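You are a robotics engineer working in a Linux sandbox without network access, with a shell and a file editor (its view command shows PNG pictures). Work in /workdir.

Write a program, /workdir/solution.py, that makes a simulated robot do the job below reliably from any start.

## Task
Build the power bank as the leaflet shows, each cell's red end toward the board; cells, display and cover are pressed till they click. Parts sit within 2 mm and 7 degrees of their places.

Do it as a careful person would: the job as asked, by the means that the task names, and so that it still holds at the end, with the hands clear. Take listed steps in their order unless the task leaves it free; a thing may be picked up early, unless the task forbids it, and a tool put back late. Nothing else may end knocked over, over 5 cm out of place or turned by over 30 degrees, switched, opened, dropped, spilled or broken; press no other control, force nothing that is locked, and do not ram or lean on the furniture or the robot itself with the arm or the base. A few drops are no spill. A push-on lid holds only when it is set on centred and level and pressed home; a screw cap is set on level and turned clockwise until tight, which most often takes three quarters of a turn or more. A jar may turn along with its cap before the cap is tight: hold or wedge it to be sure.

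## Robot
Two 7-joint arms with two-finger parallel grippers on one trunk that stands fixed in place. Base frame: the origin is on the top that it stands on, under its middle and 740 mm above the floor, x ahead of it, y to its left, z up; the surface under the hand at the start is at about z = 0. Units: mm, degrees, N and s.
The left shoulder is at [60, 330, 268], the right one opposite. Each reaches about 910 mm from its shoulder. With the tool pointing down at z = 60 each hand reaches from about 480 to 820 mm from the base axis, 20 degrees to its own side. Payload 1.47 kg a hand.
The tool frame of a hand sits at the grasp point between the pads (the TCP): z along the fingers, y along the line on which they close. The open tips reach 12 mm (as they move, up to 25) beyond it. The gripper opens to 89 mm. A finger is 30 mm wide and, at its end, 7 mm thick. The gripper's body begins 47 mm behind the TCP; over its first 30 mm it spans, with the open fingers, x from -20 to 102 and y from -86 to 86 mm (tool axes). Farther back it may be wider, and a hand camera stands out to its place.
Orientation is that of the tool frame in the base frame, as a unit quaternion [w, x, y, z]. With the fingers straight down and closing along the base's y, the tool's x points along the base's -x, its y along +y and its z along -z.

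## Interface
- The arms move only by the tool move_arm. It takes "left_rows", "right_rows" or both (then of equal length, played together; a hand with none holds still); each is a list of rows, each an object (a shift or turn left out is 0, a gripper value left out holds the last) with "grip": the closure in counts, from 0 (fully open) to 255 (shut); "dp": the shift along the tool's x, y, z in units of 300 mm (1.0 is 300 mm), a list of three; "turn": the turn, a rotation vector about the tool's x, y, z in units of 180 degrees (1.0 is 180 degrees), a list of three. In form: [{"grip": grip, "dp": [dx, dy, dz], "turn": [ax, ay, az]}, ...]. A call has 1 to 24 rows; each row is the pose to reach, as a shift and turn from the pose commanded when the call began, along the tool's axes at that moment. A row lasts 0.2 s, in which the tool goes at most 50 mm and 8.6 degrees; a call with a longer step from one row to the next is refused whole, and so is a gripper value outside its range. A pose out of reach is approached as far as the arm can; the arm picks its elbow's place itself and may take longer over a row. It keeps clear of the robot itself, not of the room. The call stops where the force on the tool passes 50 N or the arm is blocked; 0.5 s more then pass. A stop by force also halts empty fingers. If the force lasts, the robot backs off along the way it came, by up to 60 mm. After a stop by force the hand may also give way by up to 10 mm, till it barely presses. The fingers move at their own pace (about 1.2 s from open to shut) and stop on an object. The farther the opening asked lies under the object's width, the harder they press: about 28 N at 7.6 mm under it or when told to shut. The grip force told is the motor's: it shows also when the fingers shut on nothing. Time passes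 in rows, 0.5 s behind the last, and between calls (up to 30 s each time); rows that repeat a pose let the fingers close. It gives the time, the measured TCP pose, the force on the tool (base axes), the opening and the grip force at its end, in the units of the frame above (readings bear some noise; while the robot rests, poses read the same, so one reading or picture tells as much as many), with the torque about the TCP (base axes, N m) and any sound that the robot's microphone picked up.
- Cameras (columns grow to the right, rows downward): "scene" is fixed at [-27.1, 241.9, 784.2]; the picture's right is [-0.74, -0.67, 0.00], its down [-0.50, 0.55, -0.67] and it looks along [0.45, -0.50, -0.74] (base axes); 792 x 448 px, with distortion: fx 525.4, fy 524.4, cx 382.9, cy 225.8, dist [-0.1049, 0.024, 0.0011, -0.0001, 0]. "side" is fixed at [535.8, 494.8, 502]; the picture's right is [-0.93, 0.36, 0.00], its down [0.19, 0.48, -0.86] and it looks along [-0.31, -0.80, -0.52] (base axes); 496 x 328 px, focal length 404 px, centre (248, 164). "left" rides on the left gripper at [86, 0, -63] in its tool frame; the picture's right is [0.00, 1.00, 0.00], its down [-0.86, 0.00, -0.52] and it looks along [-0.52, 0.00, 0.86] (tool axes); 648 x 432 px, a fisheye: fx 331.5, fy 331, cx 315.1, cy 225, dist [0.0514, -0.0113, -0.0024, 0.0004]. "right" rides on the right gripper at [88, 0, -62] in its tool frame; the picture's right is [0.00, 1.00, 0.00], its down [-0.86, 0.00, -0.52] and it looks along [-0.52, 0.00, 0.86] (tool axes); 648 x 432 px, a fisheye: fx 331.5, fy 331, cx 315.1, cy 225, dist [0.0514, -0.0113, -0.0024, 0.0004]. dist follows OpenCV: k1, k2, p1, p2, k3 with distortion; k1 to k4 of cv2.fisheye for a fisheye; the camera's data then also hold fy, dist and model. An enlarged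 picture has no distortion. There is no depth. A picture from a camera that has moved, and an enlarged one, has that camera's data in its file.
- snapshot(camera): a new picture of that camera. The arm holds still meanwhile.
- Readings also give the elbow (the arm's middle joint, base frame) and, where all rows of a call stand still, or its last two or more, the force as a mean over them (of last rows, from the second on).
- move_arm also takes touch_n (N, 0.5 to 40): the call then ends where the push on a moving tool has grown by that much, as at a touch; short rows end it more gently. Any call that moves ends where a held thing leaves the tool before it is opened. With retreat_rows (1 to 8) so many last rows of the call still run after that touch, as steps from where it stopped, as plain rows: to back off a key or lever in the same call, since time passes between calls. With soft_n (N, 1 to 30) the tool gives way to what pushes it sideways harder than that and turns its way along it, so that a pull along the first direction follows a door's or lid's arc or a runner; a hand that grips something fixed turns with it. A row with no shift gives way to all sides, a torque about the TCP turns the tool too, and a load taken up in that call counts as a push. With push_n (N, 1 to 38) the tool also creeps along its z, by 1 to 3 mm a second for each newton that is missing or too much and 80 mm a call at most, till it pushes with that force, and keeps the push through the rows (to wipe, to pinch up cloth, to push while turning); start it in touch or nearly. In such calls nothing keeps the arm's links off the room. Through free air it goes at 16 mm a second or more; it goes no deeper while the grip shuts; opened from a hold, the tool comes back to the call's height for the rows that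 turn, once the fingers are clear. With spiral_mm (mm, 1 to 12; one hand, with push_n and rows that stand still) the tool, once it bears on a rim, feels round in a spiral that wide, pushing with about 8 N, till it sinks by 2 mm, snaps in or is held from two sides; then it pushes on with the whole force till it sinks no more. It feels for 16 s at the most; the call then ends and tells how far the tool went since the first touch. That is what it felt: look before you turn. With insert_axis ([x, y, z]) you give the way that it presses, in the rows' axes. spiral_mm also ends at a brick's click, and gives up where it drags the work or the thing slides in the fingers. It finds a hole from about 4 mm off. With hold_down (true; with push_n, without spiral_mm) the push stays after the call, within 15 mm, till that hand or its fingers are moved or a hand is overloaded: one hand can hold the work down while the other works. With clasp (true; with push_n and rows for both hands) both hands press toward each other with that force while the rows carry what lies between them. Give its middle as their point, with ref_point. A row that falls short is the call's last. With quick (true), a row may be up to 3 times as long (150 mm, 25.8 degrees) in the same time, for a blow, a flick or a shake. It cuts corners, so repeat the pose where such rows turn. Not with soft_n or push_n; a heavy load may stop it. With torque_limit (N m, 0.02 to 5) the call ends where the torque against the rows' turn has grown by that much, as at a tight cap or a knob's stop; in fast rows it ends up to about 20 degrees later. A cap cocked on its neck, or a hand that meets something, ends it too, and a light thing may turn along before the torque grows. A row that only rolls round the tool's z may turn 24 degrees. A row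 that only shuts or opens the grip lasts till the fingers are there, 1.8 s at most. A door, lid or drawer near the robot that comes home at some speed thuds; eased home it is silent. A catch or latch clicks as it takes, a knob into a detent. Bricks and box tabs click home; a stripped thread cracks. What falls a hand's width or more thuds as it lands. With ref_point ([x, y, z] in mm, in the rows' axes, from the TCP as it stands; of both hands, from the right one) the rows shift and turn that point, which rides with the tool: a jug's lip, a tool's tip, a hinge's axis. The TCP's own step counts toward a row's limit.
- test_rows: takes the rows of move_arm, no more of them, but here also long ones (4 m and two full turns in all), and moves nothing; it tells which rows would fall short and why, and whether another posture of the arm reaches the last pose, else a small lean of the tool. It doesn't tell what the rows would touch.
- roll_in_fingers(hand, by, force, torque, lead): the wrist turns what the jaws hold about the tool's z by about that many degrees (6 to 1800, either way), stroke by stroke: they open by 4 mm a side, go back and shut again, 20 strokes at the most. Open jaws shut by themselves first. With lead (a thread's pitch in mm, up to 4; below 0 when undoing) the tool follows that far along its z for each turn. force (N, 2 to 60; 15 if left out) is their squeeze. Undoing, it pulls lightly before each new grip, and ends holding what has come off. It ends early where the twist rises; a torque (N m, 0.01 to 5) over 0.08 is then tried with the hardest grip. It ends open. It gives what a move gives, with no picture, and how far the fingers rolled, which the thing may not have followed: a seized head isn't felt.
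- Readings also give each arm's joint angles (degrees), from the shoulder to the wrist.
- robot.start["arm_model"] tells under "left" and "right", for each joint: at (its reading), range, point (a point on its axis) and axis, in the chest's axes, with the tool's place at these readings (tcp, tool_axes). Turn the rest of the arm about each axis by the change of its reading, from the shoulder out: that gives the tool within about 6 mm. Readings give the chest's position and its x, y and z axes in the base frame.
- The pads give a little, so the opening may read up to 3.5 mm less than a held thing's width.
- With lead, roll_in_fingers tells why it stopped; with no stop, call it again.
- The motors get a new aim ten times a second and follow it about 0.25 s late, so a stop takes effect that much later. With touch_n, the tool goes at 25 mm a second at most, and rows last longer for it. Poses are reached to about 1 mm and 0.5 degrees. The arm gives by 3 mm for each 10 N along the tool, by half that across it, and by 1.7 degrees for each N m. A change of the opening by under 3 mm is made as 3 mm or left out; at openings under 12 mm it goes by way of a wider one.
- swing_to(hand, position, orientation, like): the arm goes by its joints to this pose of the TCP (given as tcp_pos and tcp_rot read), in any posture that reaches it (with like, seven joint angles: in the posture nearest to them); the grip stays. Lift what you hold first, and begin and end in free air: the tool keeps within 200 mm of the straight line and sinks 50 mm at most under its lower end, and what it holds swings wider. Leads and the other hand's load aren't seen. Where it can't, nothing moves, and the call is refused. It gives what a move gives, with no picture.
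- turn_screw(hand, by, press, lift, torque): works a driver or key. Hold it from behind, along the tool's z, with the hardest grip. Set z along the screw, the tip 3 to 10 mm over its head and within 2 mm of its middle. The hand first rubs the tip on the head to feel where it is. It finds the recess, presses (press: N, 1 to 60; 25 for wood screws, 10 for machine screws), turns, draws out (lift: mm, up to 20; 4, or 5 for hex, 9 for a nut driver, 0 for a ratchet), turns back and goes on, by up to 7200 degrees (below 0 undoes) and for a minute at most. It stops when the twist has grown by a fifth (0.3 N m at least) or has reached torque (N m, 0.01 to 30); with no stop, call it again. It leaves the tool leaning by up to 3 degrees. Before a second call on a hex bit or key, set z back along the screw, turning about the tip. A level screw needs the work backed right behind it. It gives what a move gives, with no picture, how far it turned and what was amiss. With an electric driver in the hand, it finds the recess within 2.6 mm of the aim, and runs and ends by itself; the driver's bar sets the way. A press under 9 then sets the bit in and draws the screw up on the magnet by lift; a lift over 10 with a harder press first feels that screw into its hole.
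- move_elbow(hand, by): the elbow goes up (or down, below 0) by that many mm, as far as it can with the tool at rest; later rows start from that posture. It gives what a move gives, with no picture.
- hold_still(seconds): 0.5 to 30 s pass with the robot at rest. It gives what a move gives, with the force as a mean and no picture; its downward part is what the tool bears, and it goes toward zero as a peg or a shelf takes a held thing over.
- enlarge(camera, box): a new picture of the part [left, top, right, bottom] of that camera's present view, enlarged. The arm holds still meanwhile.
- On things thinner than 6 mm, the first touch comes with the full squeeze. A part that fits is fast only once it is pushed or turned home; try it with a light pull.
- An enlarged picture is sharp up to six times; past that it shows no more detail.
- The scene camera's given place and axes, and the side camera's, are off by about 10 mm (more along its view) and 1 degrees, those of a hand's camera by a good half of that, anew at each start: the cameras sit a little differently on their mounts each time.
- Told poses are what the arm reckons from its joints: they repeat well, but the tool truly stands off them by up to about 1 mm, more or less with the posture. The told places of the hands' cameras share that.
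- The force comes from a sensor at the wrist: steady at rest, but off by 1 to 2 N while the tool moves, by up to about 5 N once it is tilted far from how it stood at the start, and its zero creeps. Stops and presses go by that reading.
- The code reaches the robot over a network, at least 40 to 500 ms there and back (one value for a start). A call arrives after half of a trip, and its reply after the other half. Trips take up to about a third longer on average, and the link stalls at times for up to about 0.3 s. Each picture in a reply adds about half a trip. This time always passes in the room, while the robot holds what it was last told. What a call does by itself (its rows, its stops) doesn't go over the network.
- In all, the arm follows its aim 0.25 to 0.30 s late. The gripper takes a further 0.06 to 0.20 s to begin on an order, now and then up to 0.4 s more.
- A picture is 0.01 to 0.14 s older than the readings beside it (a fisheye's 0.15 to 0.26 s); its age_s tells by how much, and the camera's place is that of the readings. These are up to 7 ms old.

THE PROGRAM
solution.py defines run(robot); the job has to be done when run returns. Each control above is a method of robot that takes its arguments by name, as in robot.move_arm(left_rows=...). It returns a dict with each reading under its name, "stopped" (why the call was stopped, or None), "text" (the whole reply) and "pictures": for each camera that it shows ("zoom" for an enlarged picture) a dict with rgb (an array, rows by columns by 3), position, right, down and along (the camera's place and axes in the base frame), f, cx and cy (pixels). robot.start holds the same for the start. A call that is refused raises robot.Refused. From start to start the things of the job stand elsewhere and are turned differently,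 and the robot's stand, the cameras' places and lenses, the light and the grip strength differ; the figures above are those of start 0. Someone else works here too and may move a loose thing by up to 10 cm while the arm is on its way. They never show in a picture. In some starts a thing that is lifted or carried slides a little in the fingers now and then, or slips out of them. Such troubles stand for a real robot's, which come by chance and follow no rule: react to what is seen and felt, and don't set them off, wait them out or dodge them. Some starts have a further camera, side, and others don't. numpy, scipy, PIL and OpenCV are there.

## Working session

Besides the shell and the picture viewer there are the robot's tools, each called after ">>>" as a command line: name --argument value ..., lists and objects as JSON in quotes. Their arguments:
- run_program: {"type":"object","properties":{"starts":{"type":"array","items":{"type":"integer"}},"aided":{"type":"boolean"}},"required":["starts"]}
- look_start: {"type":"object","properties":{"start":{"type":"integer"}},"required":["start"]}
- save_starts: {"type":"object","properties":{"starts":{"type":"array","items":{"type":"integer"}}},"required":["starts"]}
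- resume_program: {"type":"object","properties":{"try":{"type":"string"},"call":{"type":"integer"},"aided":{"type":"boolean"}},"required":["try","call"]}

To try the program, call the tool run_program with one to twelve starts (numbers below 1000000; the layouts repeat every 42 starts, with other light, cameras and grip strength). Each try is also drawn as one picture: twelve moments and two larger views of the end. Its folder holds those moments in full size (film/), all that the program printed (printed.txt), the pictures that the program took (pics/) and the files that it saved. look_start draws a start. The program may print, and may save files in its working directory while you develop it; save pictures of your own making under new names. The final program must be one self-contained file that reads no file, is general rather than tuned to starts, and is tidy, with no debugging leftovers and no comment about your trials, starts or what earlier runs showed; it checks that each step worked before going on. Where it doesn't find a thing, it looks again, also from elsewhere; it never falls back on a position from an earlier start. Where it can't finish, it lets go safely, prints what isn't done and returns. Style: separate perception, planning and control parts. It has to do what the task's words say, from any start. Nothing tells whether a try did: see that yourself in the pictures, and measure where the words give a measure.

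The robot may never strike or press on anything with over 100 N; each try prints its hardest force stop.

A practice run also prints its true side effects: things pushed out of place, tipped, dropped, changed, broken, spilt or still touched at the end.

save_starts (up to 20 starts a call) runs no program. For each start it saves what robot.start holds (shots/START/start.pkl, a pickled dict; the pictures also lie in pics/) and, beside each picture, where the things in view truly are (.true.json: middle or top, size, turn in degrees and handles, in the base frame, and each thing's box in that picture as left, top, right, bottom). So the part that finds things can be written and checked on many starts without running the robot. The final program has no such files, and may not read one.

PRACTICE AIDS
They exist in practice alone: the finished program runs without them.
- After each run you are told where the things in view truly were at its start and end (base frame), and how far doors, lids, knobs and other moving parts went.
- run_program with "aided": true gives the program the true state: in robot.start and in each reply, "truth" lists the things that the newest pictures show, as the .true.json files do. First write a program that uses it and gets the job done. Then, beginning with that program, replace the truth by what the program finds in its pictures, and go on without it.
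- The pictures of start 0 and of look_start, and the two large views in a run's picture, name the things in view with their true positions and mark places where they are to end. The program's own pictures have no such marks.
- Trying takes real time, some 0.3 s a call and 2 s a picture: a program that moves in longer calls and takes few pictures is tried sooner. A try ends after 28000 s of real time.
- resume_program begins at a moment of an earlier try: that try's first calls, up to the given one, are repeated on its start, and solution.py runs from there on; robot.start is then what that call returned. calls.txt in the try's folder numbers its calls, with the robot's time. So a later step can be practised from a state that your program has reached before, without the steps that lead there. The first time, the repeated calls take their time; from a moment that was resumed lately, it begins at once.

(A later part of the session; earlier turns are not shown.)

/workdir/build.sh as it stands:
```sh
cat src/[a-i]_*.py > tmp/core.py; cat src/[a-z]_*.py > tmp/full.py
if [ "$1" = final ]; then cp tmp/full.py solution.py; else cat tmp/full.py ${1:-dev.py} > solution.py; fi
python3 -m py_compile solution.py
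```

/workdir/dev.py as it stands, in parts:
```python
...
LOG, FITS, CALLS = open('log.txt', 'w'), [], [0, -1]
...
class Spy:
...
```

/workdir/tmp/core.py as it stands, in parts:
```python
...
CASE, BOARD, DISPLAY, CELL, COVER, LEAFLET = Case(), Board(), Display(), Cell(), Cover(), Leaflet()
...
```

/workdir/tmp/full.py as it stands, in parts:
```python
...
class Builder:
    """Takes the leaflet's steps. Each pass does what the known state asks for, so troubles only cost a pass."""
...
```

```bash
cd /workdir && cat > tmp/dev_r.py <<'EOF'


# ---- experiment: keep the truth beside each picture; stop at the cells
TRUTH = {}
_get = Spy.__getattr__
def _getattr(s, n):
    f = _get(s, n)
    def g(**k):
        r = f(**k)
        if n in ('snapshot', 'enlarge'): TRUTH[CALLS[1]] = r.get('truth')
        return r
    return g
Spy.__getattr__ = _getattr
class Done(Exception): pass
_adv = Builder.advance
def advance(s, shape, seat):
    if shape is CELL:
        pickle.dump(TRUTH, open('truth.pkl', 'wb')); raise Done()
    return _adv(s, shape, seat)
Builder.advance = advance
_run2 = run
def run(robot):
    global traceback
    class traceback:
        format_exc = staticmethod(lambda: repr(sys.exc_info()[1]))
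    _run2(robot)
EOF
cat dev.py tmp/dev_r.py > tmp/dev_t.py; sh build.sh tmp/dev_t.py
```

```text
(no output)
```

>>> run_program --starts '[84,92,71,85,58,53,43,95,96,97,98,99]' --aided true

```text
start 84: the program ran to its end; ended at 183 s after 123 calls; force stops 0; side effects: none; picture: runs/057_start84/film.png
truly, at the start (base frame, mm): power bank case middle [273.0, -187.0, 10.0], turned 33.0 degrees; charger board middle [332.0, 69.0, 14.0], turned -74.0 degrees; purple cell middle [475.0, -428.0, 9.0], turned -163.0 degrees; purple cell middle [198.0, -352.0, 9.0], turned 13.0 degrees; purple cell middle [362.0, -451.0, 9.0], turned -157.0 degrees; purple cell middle [506.0, -304.0, 9.0], turned -94.0 degrees; charge display middle [404.0, 89.0, 14.0], turned -74.0 degrees; power bank cover middle [407.0, -145.0, 10.0], turned -95.0 degrees; power bank leaflet middle [631.0, -164.0, 133.0], turned -89.0 degrees; black work mat middle [358.0, -141.0, 2.0], turned -95.0 degrees; small parts mat middle [365.0, 78.0, 5.0], turned -74.0 degrees; cell mat middle [399.0, -323.0, 4.0], turned -90.0 degrees; scrap tray middle [399.0, 213.0, 11.0], turned -90.0 degrees
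truly, at the end (base frame, mm): power bank case middle [273.0, -187.0, 10.0], turned 33.0 degrees; charger board middle [214.0, -226.0, 12.0], turned 33.0 degrees; purple cell middle [475.0, -428.0, 9.0], turned -163.0 degrees; purple cell middle [198.0, -352.0, 9.0], turned 13.0 degrees; purple cell middle [362.0, -451.0, 9.0], turned -157.0 degrees; purple cell middle [506.0, -304.0, 9.0], turned -94.0 degrees; charge display middle [217.0, -224.0, 17.0], turned 34.0 degrees; power bank cover middle [407.0, -145.0, 10.0], turned -95.0 degrees; black work mat middle [358.0, -141.0, 2.0], turned -95.0 degrees; small parts mat middle [365.0, 78.0, 5.0], turned -74.0 degrees; power bank leaflet middle [631.0, -164.0, 133.0], turned -89.0 degrees; scrap tray middle [399.0, 213.0, 11.0], turned -90.0 degrees; cell mat middle [399.0, -323.0, 4.0], turned -90.0 degrees; phone cover middle [369.0, 398.0, 29.0], turned -90.0 degrees; green parts mat middle [389.0, 590.0, 5.0], turned -90.0 degrees; orange phone leaflet middle [633.0, 398.0, 133.0], turned -90.0 degrees
Done()
calls 123 pictures 37 cpu 28

start 92: the program ran to its end; ended at 207 s after 137 calls; force stops 0; side effects: none; picture: runs/057_start92/film.png
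truly, at the start (base frame, mm): power bank case middle [277.0, -181.0, 8.0], turned 62.0 degrees; charger board middle [407.0, 68.0, 14.0], turned -87.0 degrees; purple cell middle [378.0, -416.0, 9.0], turned -160.0 degrees; purple cell middle [532.0, -221.0, 9.0], turned 93.0 degrees; purple cell middle [237.0, -341.0, 9.0], turned -102.0 degrees; purple cell middle [413.0, -155.0, 12.0], turned 60.0 degrees; charge display middle [481.0, 71.0, 14.0], turned -87.0 degrees; power bank cover middle [411.0, -43.0, 9.0], turned 3.0 degrees; black work mat middle [404.0, -138.0, 2.0], turned -90.0 degrees; small parts mat middle [441.0, 69.0, 5.0], turned -87.0 degrees; power bank leaflet middle [647.0, -174.0, 133.0], turned -92.0 degrees; cell mat middle [399.0, -323.0, 4.0], turned -90.0 degrees; scrap tray middle [399.0, 213.0, 11.0], turned -90.0 degrees
truly, at the end (base frame, mm): power bank case middle [276.0, -180.0, 9.0], turned 61.0 degrees; charger board middle [242.0, -242.0, 11.0], turned 61.0 degrees; purple cell middle [378.0, -416.0, 9.0], turned -160.0 degrees; purple cell middle [532.0, -221.0, 9.0], turned 93.0 degrees; purple cell middle [237.0, -341.0, 9.0], turned -102.0 degrees; purple cell middle [413.0, -155.0, 12.0], turned 60.0 degrees; charge display middle [244.0, -238.0, 16.0], turned 60.0 degrees; power bank cover middle [411.0, -43.0, 9.0], turned 3.0 degrees; black work mat middle [404.0, -138.0, 2.0], turned -90.0 degrees; small parts mat middle [441.0, 69.0, 5.0], turned -87.0 degrees; scrap tray middle [399.0, 213.0, 11.0], turned -90.0 degrees; cell mat middle [399.0, -323.0, 4.0], turned -90.0 degrees; power bank leaflet middle [647.0, -174.0, 133.0], turned -92.0 degrees; phone cover middle [369.0, 398.0, 29.0], turned -90.0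 degrees; green parts mat middle [389.0, 590.0, 5.0], turned -90.0 degrees; orange phone leaflet middle [633.0, 398.0, 133.0], turned -90.0 degrees
Done()
calls 137 pictures 42 cpu 28

start 71: the program ran to its end; ended at 231 s after 94 calls; force stops 0; side effects: none; picture: runs/057_start71/film.png
truly, at the start (base frame, mm): power bank case middle [203.0, -129.0, 7.0], turned -45.0 degrees; charger board middle [302.0, 72.0, 14.0], turned -109.0 degrees; purple cell middle [458.0, -267.0, 9.0], turned 174.0 degrees; purple cell middle [260.0, -319.0, 9.0], turned -18.0 degrees; purple cell middle [346.0, -428.0, 9.0], turned -46.0 degrees; purple cell middle [541.0, -402.0, 9.0], turned -134.0 degrees; charge display middle [372.0, 48.0, 14.0], turned -109.0 degrees; power bank cover middle [454.0, -138.0, 10.0], turned -90.0 degrees; cell mat middle [399.0, -323.0, 4.0], turned -90.0 degrees; black work mat middle [404.0, -138.0, 2.0], turned -90.0 degrees; small parts mat middle [334.0, 61.0, 5.0], turned -109.0 degrees; power bank leaflet middle [641.0, -107.0, 133.0], turned -87.0 degrees; scrap tray middle [399.0, 213.0, 11.0], turned -90.0 degrees
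truly, at the end (base frame, mm): power bank case middle [203.0, -129.0, 7.0], turned -45.0 degrees; charger board middle [154.0, -76.0, 12.0], turned -46.0 degrees; purple cell middle [458.0, -267.0, 9.0], turned 174.0 degrees; purple cell middle [260.0, -319.0, 9.0], turned -18.0 degrees; purple cell middle [346.0, -428.0, 9.0], turned -46.0 degrees; purple cell middle [541.0, -402.0, 9.0], turned -134.0 degrees; charge display middle [372.0, 48.0, 14.0], turned -109.0 degrees; power bank cover middle [454.0, -138.0, 10.0], turned -90.0 degrees; small parts mat middle [334.0, 61.0, 5.0], turned -109.0 degrees; black work mat middle [404.0, -138.0, 2.0], turned -90.0 degrees; scrap tray middle [399.0, 213.0, 11.0], turned -90.0 degrees; cell mat middle [399.0, -323.0, 4.0], turned -90.0 degrees; power bank leaflet middle [641.0, -107.0, 133.0], turned -87.0 degrees; phone cover middle [369.0, 398.0, 29.0], turned -90.0 degrees; blue battery middle [429.0, 590.0, 14.0], turned -90.0 degrees; green parts mat middle [389.0, 590.0, 5.0], turned -90.0 degrees
board: there is no way to the seat of the board
board: the board slipped out of the fingers
board: not found: board
board: not found: board
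board: not found: board
Not built in: board, display, cell, cell, cell, cell, cover
calls 94 pictures 24 cpu 198

start 85: the program ran to its end; ended at 170 s after 120 calls; force stops 0; side effects: none; picture: runs/057_start85/film.png
truly, at the start (base frame, mm): power bank case middle [268.0, -78.0, 9.0], turned -24.0 degrees; charger board middle [294.0, 80.0, 14.0], turned -114.0 degrees; purple cell middle [187.0, -334.0, 9.0], turned -56.0 degrees; purple cell middle [472.0, -270.0, 11.0], turned 36.0 degrees; purple cell middle [470.0, -376.0, 11.0], turned -97.0 degrees; purple cell middle [313.0, -168.0, 12.0], turned 180.0 degrees; charge display middle [361.0, 50.0, 14.0], turned -114.0 degrees; power bank cover middle [323.0, -219.0, 9.0], turned 0.0 degrees; power bank leaflet middle [643.0, -185.0, 133.0], turned -88.0 degrees; black work mat middle [397.0, -127.0, 2.0], turned -91.0 degrees; cell mat middle [399.0, -323.0, 4.0], turned -90.0 degrees; small parts mat middle [325.0, 66.0, 5.0], turned -114.0 degrees; scrap tray middle [399.0, 213.0, 11.0], turned -90.0 degrees
truly, at the end (base frame, mm): power bank case middle [268.0, -77.0, 9.0], turned -25.0 degrees; charger board middle [203.0, -48.0, 11.0], turned -24.0 degrees; purple cell middle [187.0, -334.0, 9.0], turned -56.0 degrees; purple cell middle [472.0, -270.0, 11.0], turned 36.0 degrees; purple cell middle [470.0, -376.0, 11.0], turned -97.0 degrees; purple cell middle [313.0, -168.0, 12.0], turned 180.0 degrees; charge display middle [207.0, -49.0, 16.0], turned -25.0 degrees; power bank cover middle [323.0, -219.0, 9.0], turned 0.0 degrees; black work mat middle [397.0, -127.0, 2.0], turned -91.0 degrees; small parts mat middle [325.0, 66.0, 5.0], turned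 -114.0 degrees; scrap tray middle [399.0, 213.0, 11.0], turned -90.0 degrees; cell mat middle [399.0, -323.0, 4.0], turned -90.0 degrees; power bank leaflet middle [643.0, -185.0, 133.0], turned -88.0 degrees; phone cover middle [369.0, 398.0, 29.0], turned -90.0 degrees; blue battery middle [429.0, 590.0, 14.0], turned -90.0 degrees; green parts mat middle [389.0, 590.0, 5.0], turned -90.0 degrees
Done()
calls 120 pictures 40 cpu 20

start 58: the program ran to its end; ended at 197 s after 141 calls; force stops 0; side effects: none; picture: runs/057_start58/film.png
truly, at the start (base frame, mm): power bank case middle [155.0, -72.0, 9.0], turned -15.0 degrees; charger board middle [263.0, 80.0, 14.0], turned -93.0 degrees; purple cell middle [116.0, -208.0, 9.0], turned 78.0 degrees; purple cell middle [264.0, -452.0, 9.0], turned 157.0 degrees; purple cell middle [249.0, -357.0, 12.0], turned -179.0 degrees; purple cell middle [278.0, -259.0, 12.0], turned 107.0 degrees; charge display middle [337.0, 76.0, 14.0], turned -93.0 degrees; power bank cover middle [346.0, -146.0, 10.0], turned 87.0 degrees; power bank leaflet middle [517.0, -179.0, 133.0], turned -96.0 degrees; cell mat middle [259.0, -319.0, 4.0], turned -91.0 degrees; small parts mat middle [297.0, 78.0, 5.0], turned -93.0 degrees; black work mat middle [266.0, -134.0, 2.0], turned -91.0 degrees; scrap tray middle [299.0, 213.0, 11.0], turned -90.0 degrees
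truly, at the end (base frame, mm): power bank case middle [180.0, -30.0, 10.0], turned 75.0 degrees; charger board middle [161.0, -99.0, 13.0], turned 75.0 degrees; purple cell middle [116.0, -208.0, 9.0], turned 78.0 degrees; purple cell middle [264.0, -452.0, 9.0], turned 157.0 degrees; purple cell middle [249.0, -357.0, 12.0], turned -179.0 degrees; purple cell middle [278.0, -259.0, 12.0], turned 107.0 degrees; charge display middle [162.0, -95.0, 18.0], turned 75.0 degrees; power bank cover middle [346.0, -146.0, 10.0], turned 87.0 degrees; black work mat middle [266.0, -134.0, 2.0], turned -91.0 degrees; small parts mat middle [297.0, 78.0, 5.0], turned -93.0 degrees; power bank leaflet middle [517.0, -179.0, 133.0], turned -96.0 degrees; scrap tray middle [299.0, 213.0, 11.0], turned -90.0 degrees; cell mat middle [259.0, -319.0, 4.0], turned -91.0 degrees; orange phone leaflet middle [533.0, 398.0, 133.0], turned -90.0 degrees; phone cover middle [269.0, 398.0, 29.0], turned -90.0 degrees; blue battery middle [329.0, 590.0, 14.0], turned -90.0 degrees
Done()
calls 141 pictures 50 cpu 29

start 53: the program ran to its end; ended at 189 s after 128 calls; force stops 0; side effects: none; picture: runs/057_start53/film.png
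truly, at the start (base frame, mm): power bank case middle [350.0, -192.0, 10.0], turned 92.0 degrees; charger board middle [334.0, 93.0, 14.0], turned -88.0 degrees; purple cell middle [251.0, -169.0, 9.0], turned 104.0 degrees; purple cell middle [195.0, -64.0, 9.0], turned -134.0 degrees; purple cell middle [307.0, -420.0, 9.0], turned 55.0 degrees; purple cell middle [186.0, -177.0, 9.0], turned -155.0 degrees; charge display middle [408.0, 96.0, 14.0], turned -88.0 degrees; power bank cover middle [457.0, -136.0, 10.0], turned 71.0 degrees; power bank leaflet middle [647.0, -58.0, 133.0], turned -91.0 degrees; black work mat middle [414.0, -140.0, 2.0], turned -96.0 degrees; small parts mat middle [368.0, 94.0, 5.0], turned -88.0 degrees; cell mat middle [399.0, -323.0, 4.0], turned -90.0 degrees; scrap tray middle [399.0, 213.0, 11.0], turned -90.0 degrees
truly, at the end (base frame, mm): power bank case middle [352.0, -192.0, 10.0], turned 89.0 degrees; charger board middle [351.0, -263.0, 14.0], turned 89.0 degrees; purple cell middle [251.0, -169.0, 9.0], turned 104.0 degrees; purple cell middle [195.0, -64.0, 9.0], turned -134.0 degrees; purple cell middle [307.0, -420.0, 9.0], turned 55.0 degrees; purple cell middle [186.0, -177.0, 9.0], turned -155.0 degrees; charge display middle [351.0, -259.0, 19.0], turned 90.0 degrees; power bank cover middle [457.0, -136.0, 10.0], turned 71.0 degrees; black work mat middle [415.0, -140.0, 2.0], turned -96.0 degrees; small parts mat middle [368.0, 94.0, 5.0], turned -88.0 degrees; power bank leaflet middle [647.0, -58.0, 133.0], turned -91.0 degrees; scrap tray middle [399.0, 213.0, 11.0], turned -90.0 degrees; cell mat middle [399.0, -323.0, 4.0], turned -90.0 degrees; phone cover middle [369.0, 398.0, 29.0], turned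 -90.0 degrees; blue battery middle [429.0, 590.0, 14.0], turned -90.0 degrees; green parts mat middle [389.0, 590.0, 5.0], turned -90.0 degrees
Done()
calls 128 pictures 36 cpu 19

start 43: the program ran to its end; ended at 200 s after 125 calls; force stops 0; side effects: none; picture: runs/057_start43/film.png
truly, at the start (base frame, mm): power bank case middle [268.0, -78.0, 9.0], turned -24.0 degrees; charger board middle [294.0, 80.0, 14.0], turned -114.0 degrees; purple cell middle [187.0, -334.0, 9.0], turned -56.0 degrees; purple cell middle [472.0, -270.0, 11.0], turned 36.0 degrees; purple cell middle [470.0, -376.0, 11.0], turned -97.0 degrees; purple cell middle [313.0, -168.0, 12.0], turned 180.0 degrees; charge display middle [362.0, 50.0, 14.0], turned -114.0 degrees; power bank cover middle [323.0, -220.0, 9.0], turned 0.0 degrees; black work mat middle [397.0, -127.0, 2.0], turned -91.0 degrees; power bank leaflet middle [643.0, -185.0, 133.0], turned -88.0 degrees; cell mat middle [399.0, -323.0, 4.0], turned -90.0 degrees; small parts mat middle [325.0, 66.0, 5.0], turned -114.0 degrees; scrap tray middle [399.0, 213.0, 11.0], turned -90.0 degrees
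truly, at the end (base frame, mm): power bank case middle [268.0, -78.0, 9.0], turned -24.0 degrees; charger board middle [203.0, -48.0, 11.0], turned -24.0 degrees; purple cell middle [187.0, -334.0, 9.0], turned -56.0 degrees; purple cell middle [472.0, -270.0, 11.0], turned 36.0 degrees; purple cell middle [470.0, -376.0, 11.0], turned -97.0 degrees; purple cell middle [313.0, -168.0, 12.0], turned 180.0 degrees; charge display middle [207.0, -50.0, 16.0], turned -24.0 degrees; power bank cover middle [323.0, -220.0, 9.0], turned 0.0 degrees; black work mat middle [397.0, -127.0, 2.0], turned -91.0 degrees; small parts mat middle [325.0, 66.0, 5.0], turned -114.0 degrees; scrap tray middle [399.0, 213.0, 11.0], turned -90.0 degrees; cell mat middle [399.0, -323.0, 4.0], turned -90.0 degrees; power bank leaflet middle [643.0, -185.0, 133.0], turned -88.0 degrees; phone cover middle [369.0, 398.0, 29.0], turned -90.0 degrees; green parts mat middle [389.0, 590.0, 5.0], turned -90.0 degrees; orange phone leaflet middle [633.0, 398.0, 133.0], turned -90.0 degrees
Done()
calls 125 pictures 40 cpu 22

start 95: the program ran to its end; ended at 256 s after 138 calls; force stops 0; side effects: none; picture: runs/057_start95/film.png
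truly, at the start (base frame, mm): power bank case middle [350.0, -192.0, 10.0], turned 92.0 degrees; charger board middle [334.0, 93.0, 14.0], turned -88.0 degrees; purple cell middle [251.0, -169.0, 9.0], turned 104.0 degrees; purple cell middle [195.0, -64.0, 9.0], turned -134.0 degrees; purple cell middle [307.0, -420.0, 9.0], turned 55.0 degrees; purple cell middle [186.0, -177.0, 9.0], turned -155.0 degrees; charge display middle [408.0, 96.0, 14.0], turned -88.0 degrees; power bank cover middle [457.0, -136.0, 10.0], turned 71.0 degrees; power bank leaflet middle [647.0, -58.0, 133.0], turned -91.0 degrees; black work mat middle [414.0, -140.0, 2.0], turned -96.0 degrees; cell mat middle [399.0, -323.0, 4.0], turned -90.0 degrees; small parts mat middle [368.0, 94.0, 5.0], turned -88.0 degrees; scrap tray middle [399.0, 213.0, 11.0], turned -90.0 degrees
truly, at the end (base frame, mm): power bank case middle [350.0, -191.0, 10.0], turned 92.0 degrees; charger board middle [353.0, -262.0, 14.0], turned 92.0 degrees; purple cell middle [251.0, -169.0, 9.0], turned 104.0 degrees; purple cell middle [195.0, -64.0, 9.0], turned -134.0 degrees; purple cell middle [307.0, -420.0, 9.0], turned 55.0 degrees; purple cell middle [186.0, -177.0, 9.0], turned -155.0 degrees; charge display middle [353.0, -257.0, 19.0], turned 91.0 degrees; power bank cover middle [457.0, -136.0, 10.0], turned 71.0 degrees; black work mat middle [415.0, -140.0, 2.0], turned -96.0 degrees; small parts mat middle [368.0, 94.0, 5.0], turned -88.0 degrees; power bank leaflet middle [647.0, -58.0, 133.0], turned -91.0 degrees; scrap tray middle [399.0, 213.0, 11.0], turned -90.0 degrees; cell mat middle [399.0, -323.0, 4.0], turned -90.0 degrees; phone cover middle [369.0, 398.0, 29.0], turned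 -90.0 degrees; blue battery middle [429.0, 590.0, 14.0], turned -90.0 degrees; green parts mat middle [389.0, 590.0, 5.0], turned -90.0 degrees
Done()
calls 138 pictures 38 cpu 21

start 96: the program ran to its end; ended at 179 s after 113 calls; force stops 0; side effects: none; picture: runs/057_start96/film.png
truly, at the start (base frame, mm): power bank case middle [380.0, -136.0, 10.0], turned -92.0 degrees; charger board middle [258.0, 72.0, 14.0], turned -107.0 degrees; purple cell middle [335.0, -452.0, 9.0], turned -161.0 degrees; purple cell middle [249.0, -189.0, 9.0], turned -166.0 degrees; purple cell middle [478.0, -419.0, 9.0], turned -141.0 degrees; purple cell middle [253.0, -322.0, 9.0], turned 60.0 degrees; charge display middle [329.0, 51.0, 14.0], turned -107.0 degrees; power bank cover middle [493.0, -146.0, 10.0], turned 101.0 degrees; power bank leaflet middle [656.0, -128.0, 133.0], turned -90.0 degrees; black work mat middle [422.0, -138.0, 2.0], turned -92.0 degrees; small parts mat middle [290.0, 63.0, 5.0], turned -107.0 degrees; cell mat middle [399.0, -323.0, 4.0], turned -90.0 degrees; scrap tray middle [399.0, 213.0, 11.0], turned -90.0 degrees
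truly, at the end (base frame, mm): power bank case middle [380.0, -135.0, 10.0], turned -92.0 degrees; charger board middle [382.0, -64.0, 14.0], turned -92.0 degrees; purple cell middle [335.0, -452.0, 9.0], turned -161.0 degrees; purple cell middle [249.0, -189.0, 9.0], turned -166.0 degrees; purple cell middle [478.0, -419.0, 9.0], turned -141.0 degrees; purple cell middle [253.0, -322.0, 9.0], turned 60.0 degrees; charge display middle [382.0, -68.0, 19.0], turned -92.0 degrees; power bank cover middle [493.0, -146.0, 10.0], turned 101.0 degrees; small parts mat middle [290.0, 63.0, 5.0], turned -107.0 degrees; black work mat middle [422.0, -138.0, 2.0], turned -92.0 degrees; scrap tray middle [399.0, 213.0, 11.0], turned -90.0 degrees; power bank leaflet middle [656.0, -128.0, 133.0], turned -90.0 degrees; cell mat middle [399.0, -323.0, 4.0], turned -90.0 degrees; phone cover middle [369.0, 398.0, 29.0], turned -90.0 degrees; blue battery middle [429.0, 590.0, 14.0], turned -90.0 degrees; green parts mat middle [389.0, 590.0, 5.0], turned -90.0 degrees
Done()
calls 113 pictures 37 cpu 18

start 97: the program ran to its end; ended at 156 s after 113 calls; force stops 0; side effects: none; picture: runs/057_start97/film.png
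truly, at the start (base frame, mm): power bank case middle [367.0, -131.0, 10.0], turned -89.0 degrees; charger board middle [398.0, 56.0, 14.0], turned -77.0 degrees; purple cell middle [535.0, -292.0, 9.0], turned -92.0 degrees; purple cell middle [293.0, -198.0, 11.0], turned -163.0 degrees; purple cell middle [238.0, -115.0, 9.0], turned 133.0 degrees; purple cell middle [402.0, -452.0, 9.0], turned 23.0 degrees; charge display middle [470.0, 73.0, 14.0], turned -77.0 degrees; power bank cover middle [459.0, -129.0, 10.0], turned -89.0 degrees; small parts mat middle [431.0, 64.0, 5.0], turned -77.0 degrees; scrap tray middle [399.0, 213.0, 11.0], turned -90.0 degrees; cell mat middle [399.0, -323.0, 4.0], turned -90.0 degrees; black work mat middle [409.0, -130.0, 2.0], turned -89.0 degrees; power bank leaflet middle [645.0, -175.0, 133.0], turned -93.0 degrees; orange phone leaflet middle [633.0, 398.0, 133.0], turned -90.0 degrees; phone cover middle [369.0, 398.0, 29.0], turned -90.0 degrees
truly, at the end (base frame, mm): power bank case middle [367.0, -130.0, 10.0], turned -89.0 degrees; charger board middle [366.0, -58.0, 14.0], turned -89.0 degrees; purple cell middle [535.0, -292.0, 9.0], turned -92.0 degrees; purple cell middle [293.0, -198.0, 11.0], turned -163.0 degrees; purple cell middle [238.0, -115.0, 9.0], turned 133.0 degrees; purple cell middle [402.0, -452.0, 9.0], turned 23.0 degrees; charge display middle [366.0, -63.0, 19.0], turned -89.0 degrees; power bank cover middle [459.0, -129.0, 10.0], turned -89.0 degrees; black work mat middle [409.0, -130.0, 2.0], turned -89.0 degrees; small parts mat middle [431.0, 64.0, 5.0], turned -77.0 degrees; scrap tray middle [399.0, 213.0, 11.0], turned -90.0 degrees; cell mat middle [399.0, -323.0, 4.0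], turned -90.0 degrees; power bank leaflet middle [645.0, -175.0, 133.0], turned -93.0 degrees; phone cover middle [369.0, 398.0, 29.0], turned -90.0 degrees; blue battery middle [429.0, 590.0, 14.0], turned -90.0 degrees; green parts mat middle [389.0, 590.0, 5.0], turned -90.0 degrees
Done()
calls 113 pictures 36 cpu 19

start 98: the program ran to its end; ended at 205 s after 138 calls; force stops 0; side effects: none; picture: runs/057_start98/film.png
truly, at the start (base frame, mm): power bank case middle [220.0, -90.0, 7.0], turned 67.0 degrees; charger board middle [400.0, 90.0, 14.0], turned -103.0 degrees; purple cell middle [392.0, -336.0, 12.0], turned -95.0 degrees; purple cell middle [308.0, -421.0, 9.0], turned 18.0 degrees; purple cell middle [184.0, -316.0, 9.0], turned 147.0 degrees; purple cell middle [306.0, -317.0, 12.0], turned 0.0 degrees; charge display middle [472.0, 73.0, 14.0], turned -103.0 degrees; power bank cover middle [482.0, -128.0, 10.0], turned -94.0 degrees; cell mat middle [390.0, -316.0, 4.0], turned -96.0 degrees; black work mat middle [401.0, -125.0, 2.0], turned -93.0 degrees; power bank leaflet middle [636.0, -176.0, 133.0], turned -92.0 degrees; small parts mat middle [433.0, 82.0, 5.0], turned -103.0 degrees; scrap tray middle [399.0, 213.0, 11.0], turned -90.0 degrees
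truly, at the end (base frame, mm): power bank case middle [221.0, -90.0, 7.0], turned 67.0 degrees; charger board middle [193.0, -156.0, 11.0], turned 67.0 degrees; purple cell middle [392.0, -336.0, 12.0], turned -95.0 degrees; purple cell middle [308.0, -421.0, 9.0], turned 18.0 degrees; purple cell middle [184.0, -316.0, 9.0], turned 147.0 degrees; purple cell middle [306.0, -317.0, 12.0], turned 0.0 degrees; charge display middle [194.0, -152.0, 16.0], turned 67.0 degrees; power bank cover middle [482.0, -128.0, 10.0], turned -94.0 degrees; black work mat middle [401.0, -125.0, 2.0], turned -93.0 degrees; small parts mat middle [433.0, 82.0, 5.0], turned -103.0 degrees; scrap tray middle [399.0, 213.0, 11.0], turned -90.0 degrees; cell mat middle [390.0, -316.0, 4.0], turned -96.0 degrees; power bank leaflet middle [636.0, -176.0, 133.0], turned -92.0 degrees; phone cover middle [369.0, 398.0, 29.0], turned -90.0 degrees; blue battery middle [429.0, 590.0, 14.0], turned -90.0 degrees; green parts mat middle [389.0, 590.0, 5.0], turned -90.0 degrees
Done()
calls 138 pictures 43 cpu 27

start 99: the program ran to its end; ended at 160 s after 110 calls; force stops 0; side effects: none; picture: runs/057_start99/film.png
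truly, at the start (base frame, mm): power bank case middle [362.0, -138.0, 10.0], turned -90.0 degrees; charger board middle [399.0, 60.0, 14.0], turned -100.0 degrees; purple cell middle [214.0, -235.0, 9.0], turned -178.0 degrees; purple cell middle [486.0, -281.0, 12.0], turned -173.0 degrees; purple cell middle [475.0, -74.0, 12.0], turned -119.0 degrees; purple cell middle [393.0, -440.0, 9.0], turned -123.0 degrees; charge display middle [472.0, 47.0, 14.0], turned -100.0 degrees; power bank cover middle [289.0, -108.0, 8.0], turned -97.0 degrees; small parts mat middle [432.0, 54.0, 5.0], turned -100.0 degrees; cell mat middle [399.0, -323.0, 4.0], turned -90.0 degrees; power bank leaflet middle [652.0, -170.0, 133.0], turned -90.0 degrees; black work mat middle [404.0, -138.0, 2.0], turned -90.0 degrees; scrap tray middle [399.0, 213.0, 11.0], turned -90.0 degrees
truly, at the end (base frame, mm): power bank case middle [362.0, -138.0, 10.0], turned -90.0 degrees; charger board middle [363.0, -66.0, 14.0], turned -90.0 degrees; purple cell middle [214.0, -235.0, 9.0], turned -178.0 degrees; purple cell middle [486.0, -281.0, 12.0], turned -173.0 degrees; purple cell middle [475.0, -74.0, 12.0], turned -119.0 degrees; purple cell middle [393.0, -440.0, 9.0], turned -123.0 degrees; charge display middle [363.0, -71.0, 19.0], turned -90.0 degrees; power bank cover middle [289.0, -108.0, 8.0], turned -97.0 degrees; black work mat middle [404.0, -138.0, 2.0], turned -90.0 degrees; small parts mat middle [432.0, 54.0, 5.0], turned -100.0 degrees; scrap tray middle [399.0, 213.0, 11.0], turned -90.0 degrees; cell mat middle [399.0, -323.0, 4.0], turned -90.0 degrees; power bank leaflet middle [652.0, -170.0, 133.0], turned -90.0 degrees; phone cover middle [369.0, 398.0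, 29.0], turned -90.0 degrees; blue battery middle [429.0, 590.0, 14.0], turned -90.0 degrees; green parts mat middle [389.0, 590.0, 5.0], turned -90.0 degrees
Done()
calls 110 pictures 35 cpu 18
```

```bash
cd /workdir && grep -n "" runs/057_start71/log.txt | sed -n '/> place board/,$p' | grep -v "span 2 \|span 5 " | cut -c1-200 | head -90
```

```text
88:> place board
89:> lay_down
90:  #61 hold_still 0 {}  [303.6  74.8  62. ] w 35.5 F [-0.1 -0.5 -0.1]    
91:  fit p20 refit_held board span 0 q 1.00 n 290 (303.0 72.7 31.3 | 0.1 0.1 -109.0) d [-0.1  0.2 -0.3  0.2 -0.2  0.5]
92:  #63 move_arm 5 {}  [300.4  12.   62.8] w 35.5 F [-0.2 -0.3 -0.2]    
93:  #64 move_arm 18 {'touch_n': 4.0}  [301.   12.1  30.7] w 35.5 F [ 0.  -0.7  0.4]  stopped in row 18 (right hand): the force on the tool change [ 17  12  37 155  10  -4 -29] 
94:  #65 move_arm 1 {} grip 139 [301.   12.2  30.6] w 40.1 F [-0.1 -0.6 -0.2]    
95:  #66 move_arm 4 {}  [297.4   2.1  58.9] w 40.1 F [-0.1 -0.4  0.1]    
96:  #67 hold_still 0 {}  [297.4   2.3  58.9] w 40.1 F [-0.2 -0.4  0. ]    
97:  fit p21 refit board span 3 q 1.00 n 244 (300.5 10.2 0.2 | 0.1 0.1 -109.7) d [-0.1  0.1  0.2 -0.  -0.  -0.3]
98:< lay_down 1.6s 
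99:!! board: there is no way to the seat of the board
100:> review
101:  #69 move_arm 1 {} grip 0 [297.4   2.2  58.9] w 88.8 F [-0.3 -0.2  0.2]    
102:  #70 swing_to 0 {}  [297.1   2.3  89.3] w 88.8 F [ 0.4 -0.5  0.2]   [  6  -7  53 154  45  13 -53] [  7.  -6.  51. 154.  44.  13. -52.]
103:  #71 move_arm 10 {}  [335.4 -49.6 149.2] w 88.8 F [-0.5 -0.2  0.2]   [-12 -15  56 140  16  50 -13] 
104:  #72 swing_to 0 {}  [335.  -49.6 148.6] w 88.8 F [-0.5 -0.3  0. ]   [ 60  -9 -14 140  -3  48   2] [ 66.  -3. -20. 143.  -1.  39.   1.]
105:  #73 swing_to 0 {}  [334.7 -50.   99.9] w 88.8 F [ 0.3 -0.4 -0.4]   [ -6  -4  52 143   5  39  -4] [ -5.  -4.  50. 143.   5.  39.  -3.]
106:  #74 move_arm 5 {}  [ 210.4 -116.1  112.3] w 88.8 F [ 0.2 -0.1 -0.4]    
107:  #75 hold_still 0 {}  [ 210.4 -116.1  112.2] w 88.8 F [ 0.  -0.1 -0.3]    
108:  fit p22 refit case span 3 q 0.96 n 584 (202.7 -128.0 0.3 | 0.1 0.1 -45.1) d [ 0.  -0.1  0.   0.  -0.   0.1]
109:< review 3.4s 
110:> fetch board
111:> plan board(300.5 10.2 0.2 | 0.1 0.1 -109.7)
112:< plan 0.3s cost 0 open 47.0 swing True (301.8 13.9 27.0 | -179.9 0.1 -109.7)
113:  #77 move_arm 5 {}  [335.5 -50.5 150.7] w 88.8 F [ 0.  -0.4 -0.6]    
114:  #78 swing_to 0 {}  [335.3 -49.6  99.5] w 88.8 F [-0.2 -0.1 -0.3]   [ 63  -2 -18 143  -1  39   0] [ 66.  -3. -20. 143.  -1.  39.   1.]
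115:  #79 move_arm 1 {} grip 120 [335.3 -49.5  99.7] w 47.3 F [ 0.1 -0.4 -0.4]    
116:  #80 move_arm 10 {}  [320.4 -22.4  92.3] w 47.3 F [-0.2 -0.7 -0.2]   [ 62   0 -12 141   0  38  71] 
117:  #81 move_arm 10 {}  [306.4   5.4  83.7] w 47.3 F [ 0.4 -0.3 -0.2]   [ 64   4 -10 139   1  37 143] 
118:  #82 move_arm 3 {}  [301.5  13.8  82.5] w 47.3 F [-0.3 -0.4 -0.2]    
119:  #83 hold_still 0 {}  [301.5  13.8  82.4] w 47.3 F [-0.4 -0.3 -0.2]    
120:  fit p23 refit board span 3 q 0.93 n 236 (299.9 9.6 0.4 | 0.1 0.1 -109.7) d [ 0.8 -0.3  0.2 -0.   0.  -0. ]
121:  fit p23 refit board span 3 q 0.98 n 236 (299.9 9.7 0.3 | -0.8 1.0 -109.4) d [ 0.7 -0.4  0.1 -0.8  0.8  0.3]
122:> plan board(299.9 9.7 0.3 | -0.8 1.0 -109.4)
123:< plan 0.2s cost 0 open 47.0 swing False (301.4 12.9 27.2 | 179.2 1.0 -109.4)
124:  #85 move_arm 4 {}  [301.4  12.9  49.4] w 47.3 F [ 0.3 -0.6 -0.6]    
125:  #86 move_arm 9 {'touch_n': 4.0}  [301.5  13.   26.9] w 47.3 F [ 0.  -0.4 -0.5]   [ 70  13 -15 140   9  27 157] 
126:  #87 move_arm 1 {} grip 178 [301.5  12.7  27.1] w 35.5 F [-0.3 -0.6  0.1]    
127:  #88 move_arm 3 {}  [302.1  12.2  49. ] w 35.5 F [-0.1 -0.3 -0.7]    
128:< fetch 0.8s 
129:> place board
130:  #89 move_arm 10 {}  [164.1 -66.4  58.6] w 35.5 F [-0.2  0.1 -0.5]   [ 76 -16  -9 166  -4  29 122] 
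131:  #90 move_arm 2 {}  [149.5 -74.4  56.6] w 27.1 F [ 0.1 -0.6 -0.9]  stopped in row 2 (right hand): the held thing left the tool;  
132:!! board: the board slipped out of the fingers
133:  #91 move_arm 3 {}  [149.4 -74.8  77.7] w 27.1 F [-0.4 -0.7 -0.3]    
134:> review
135:  #92 move_arm 1 {} grip 0 [149.4 -74.9  77.4] w 88.8 F [-0.5 -0.8 -0.1]    
136:< review 12.0s 
137:!! board: not found: board
138:> review
139:< review 10.8s 
140:!! board: not found: board
141:> review
142:< review 11.4s 
143:!! board: not found: board
144:  #93 move_arm 10 {}  [292.5 -55.3  95.3] w 88.8 F [ 0.3 -0.6 -0.5]   [ 85  -9 -36 150  -9  38  32] 
145:  #94 move_arm 3 {}  [334.9 -49.8  99.6] w 88.8 F [-0.2 -0.6 -0.3]    
146:!! Not built in: board, display, cell, cell, cell, cell, cover
```

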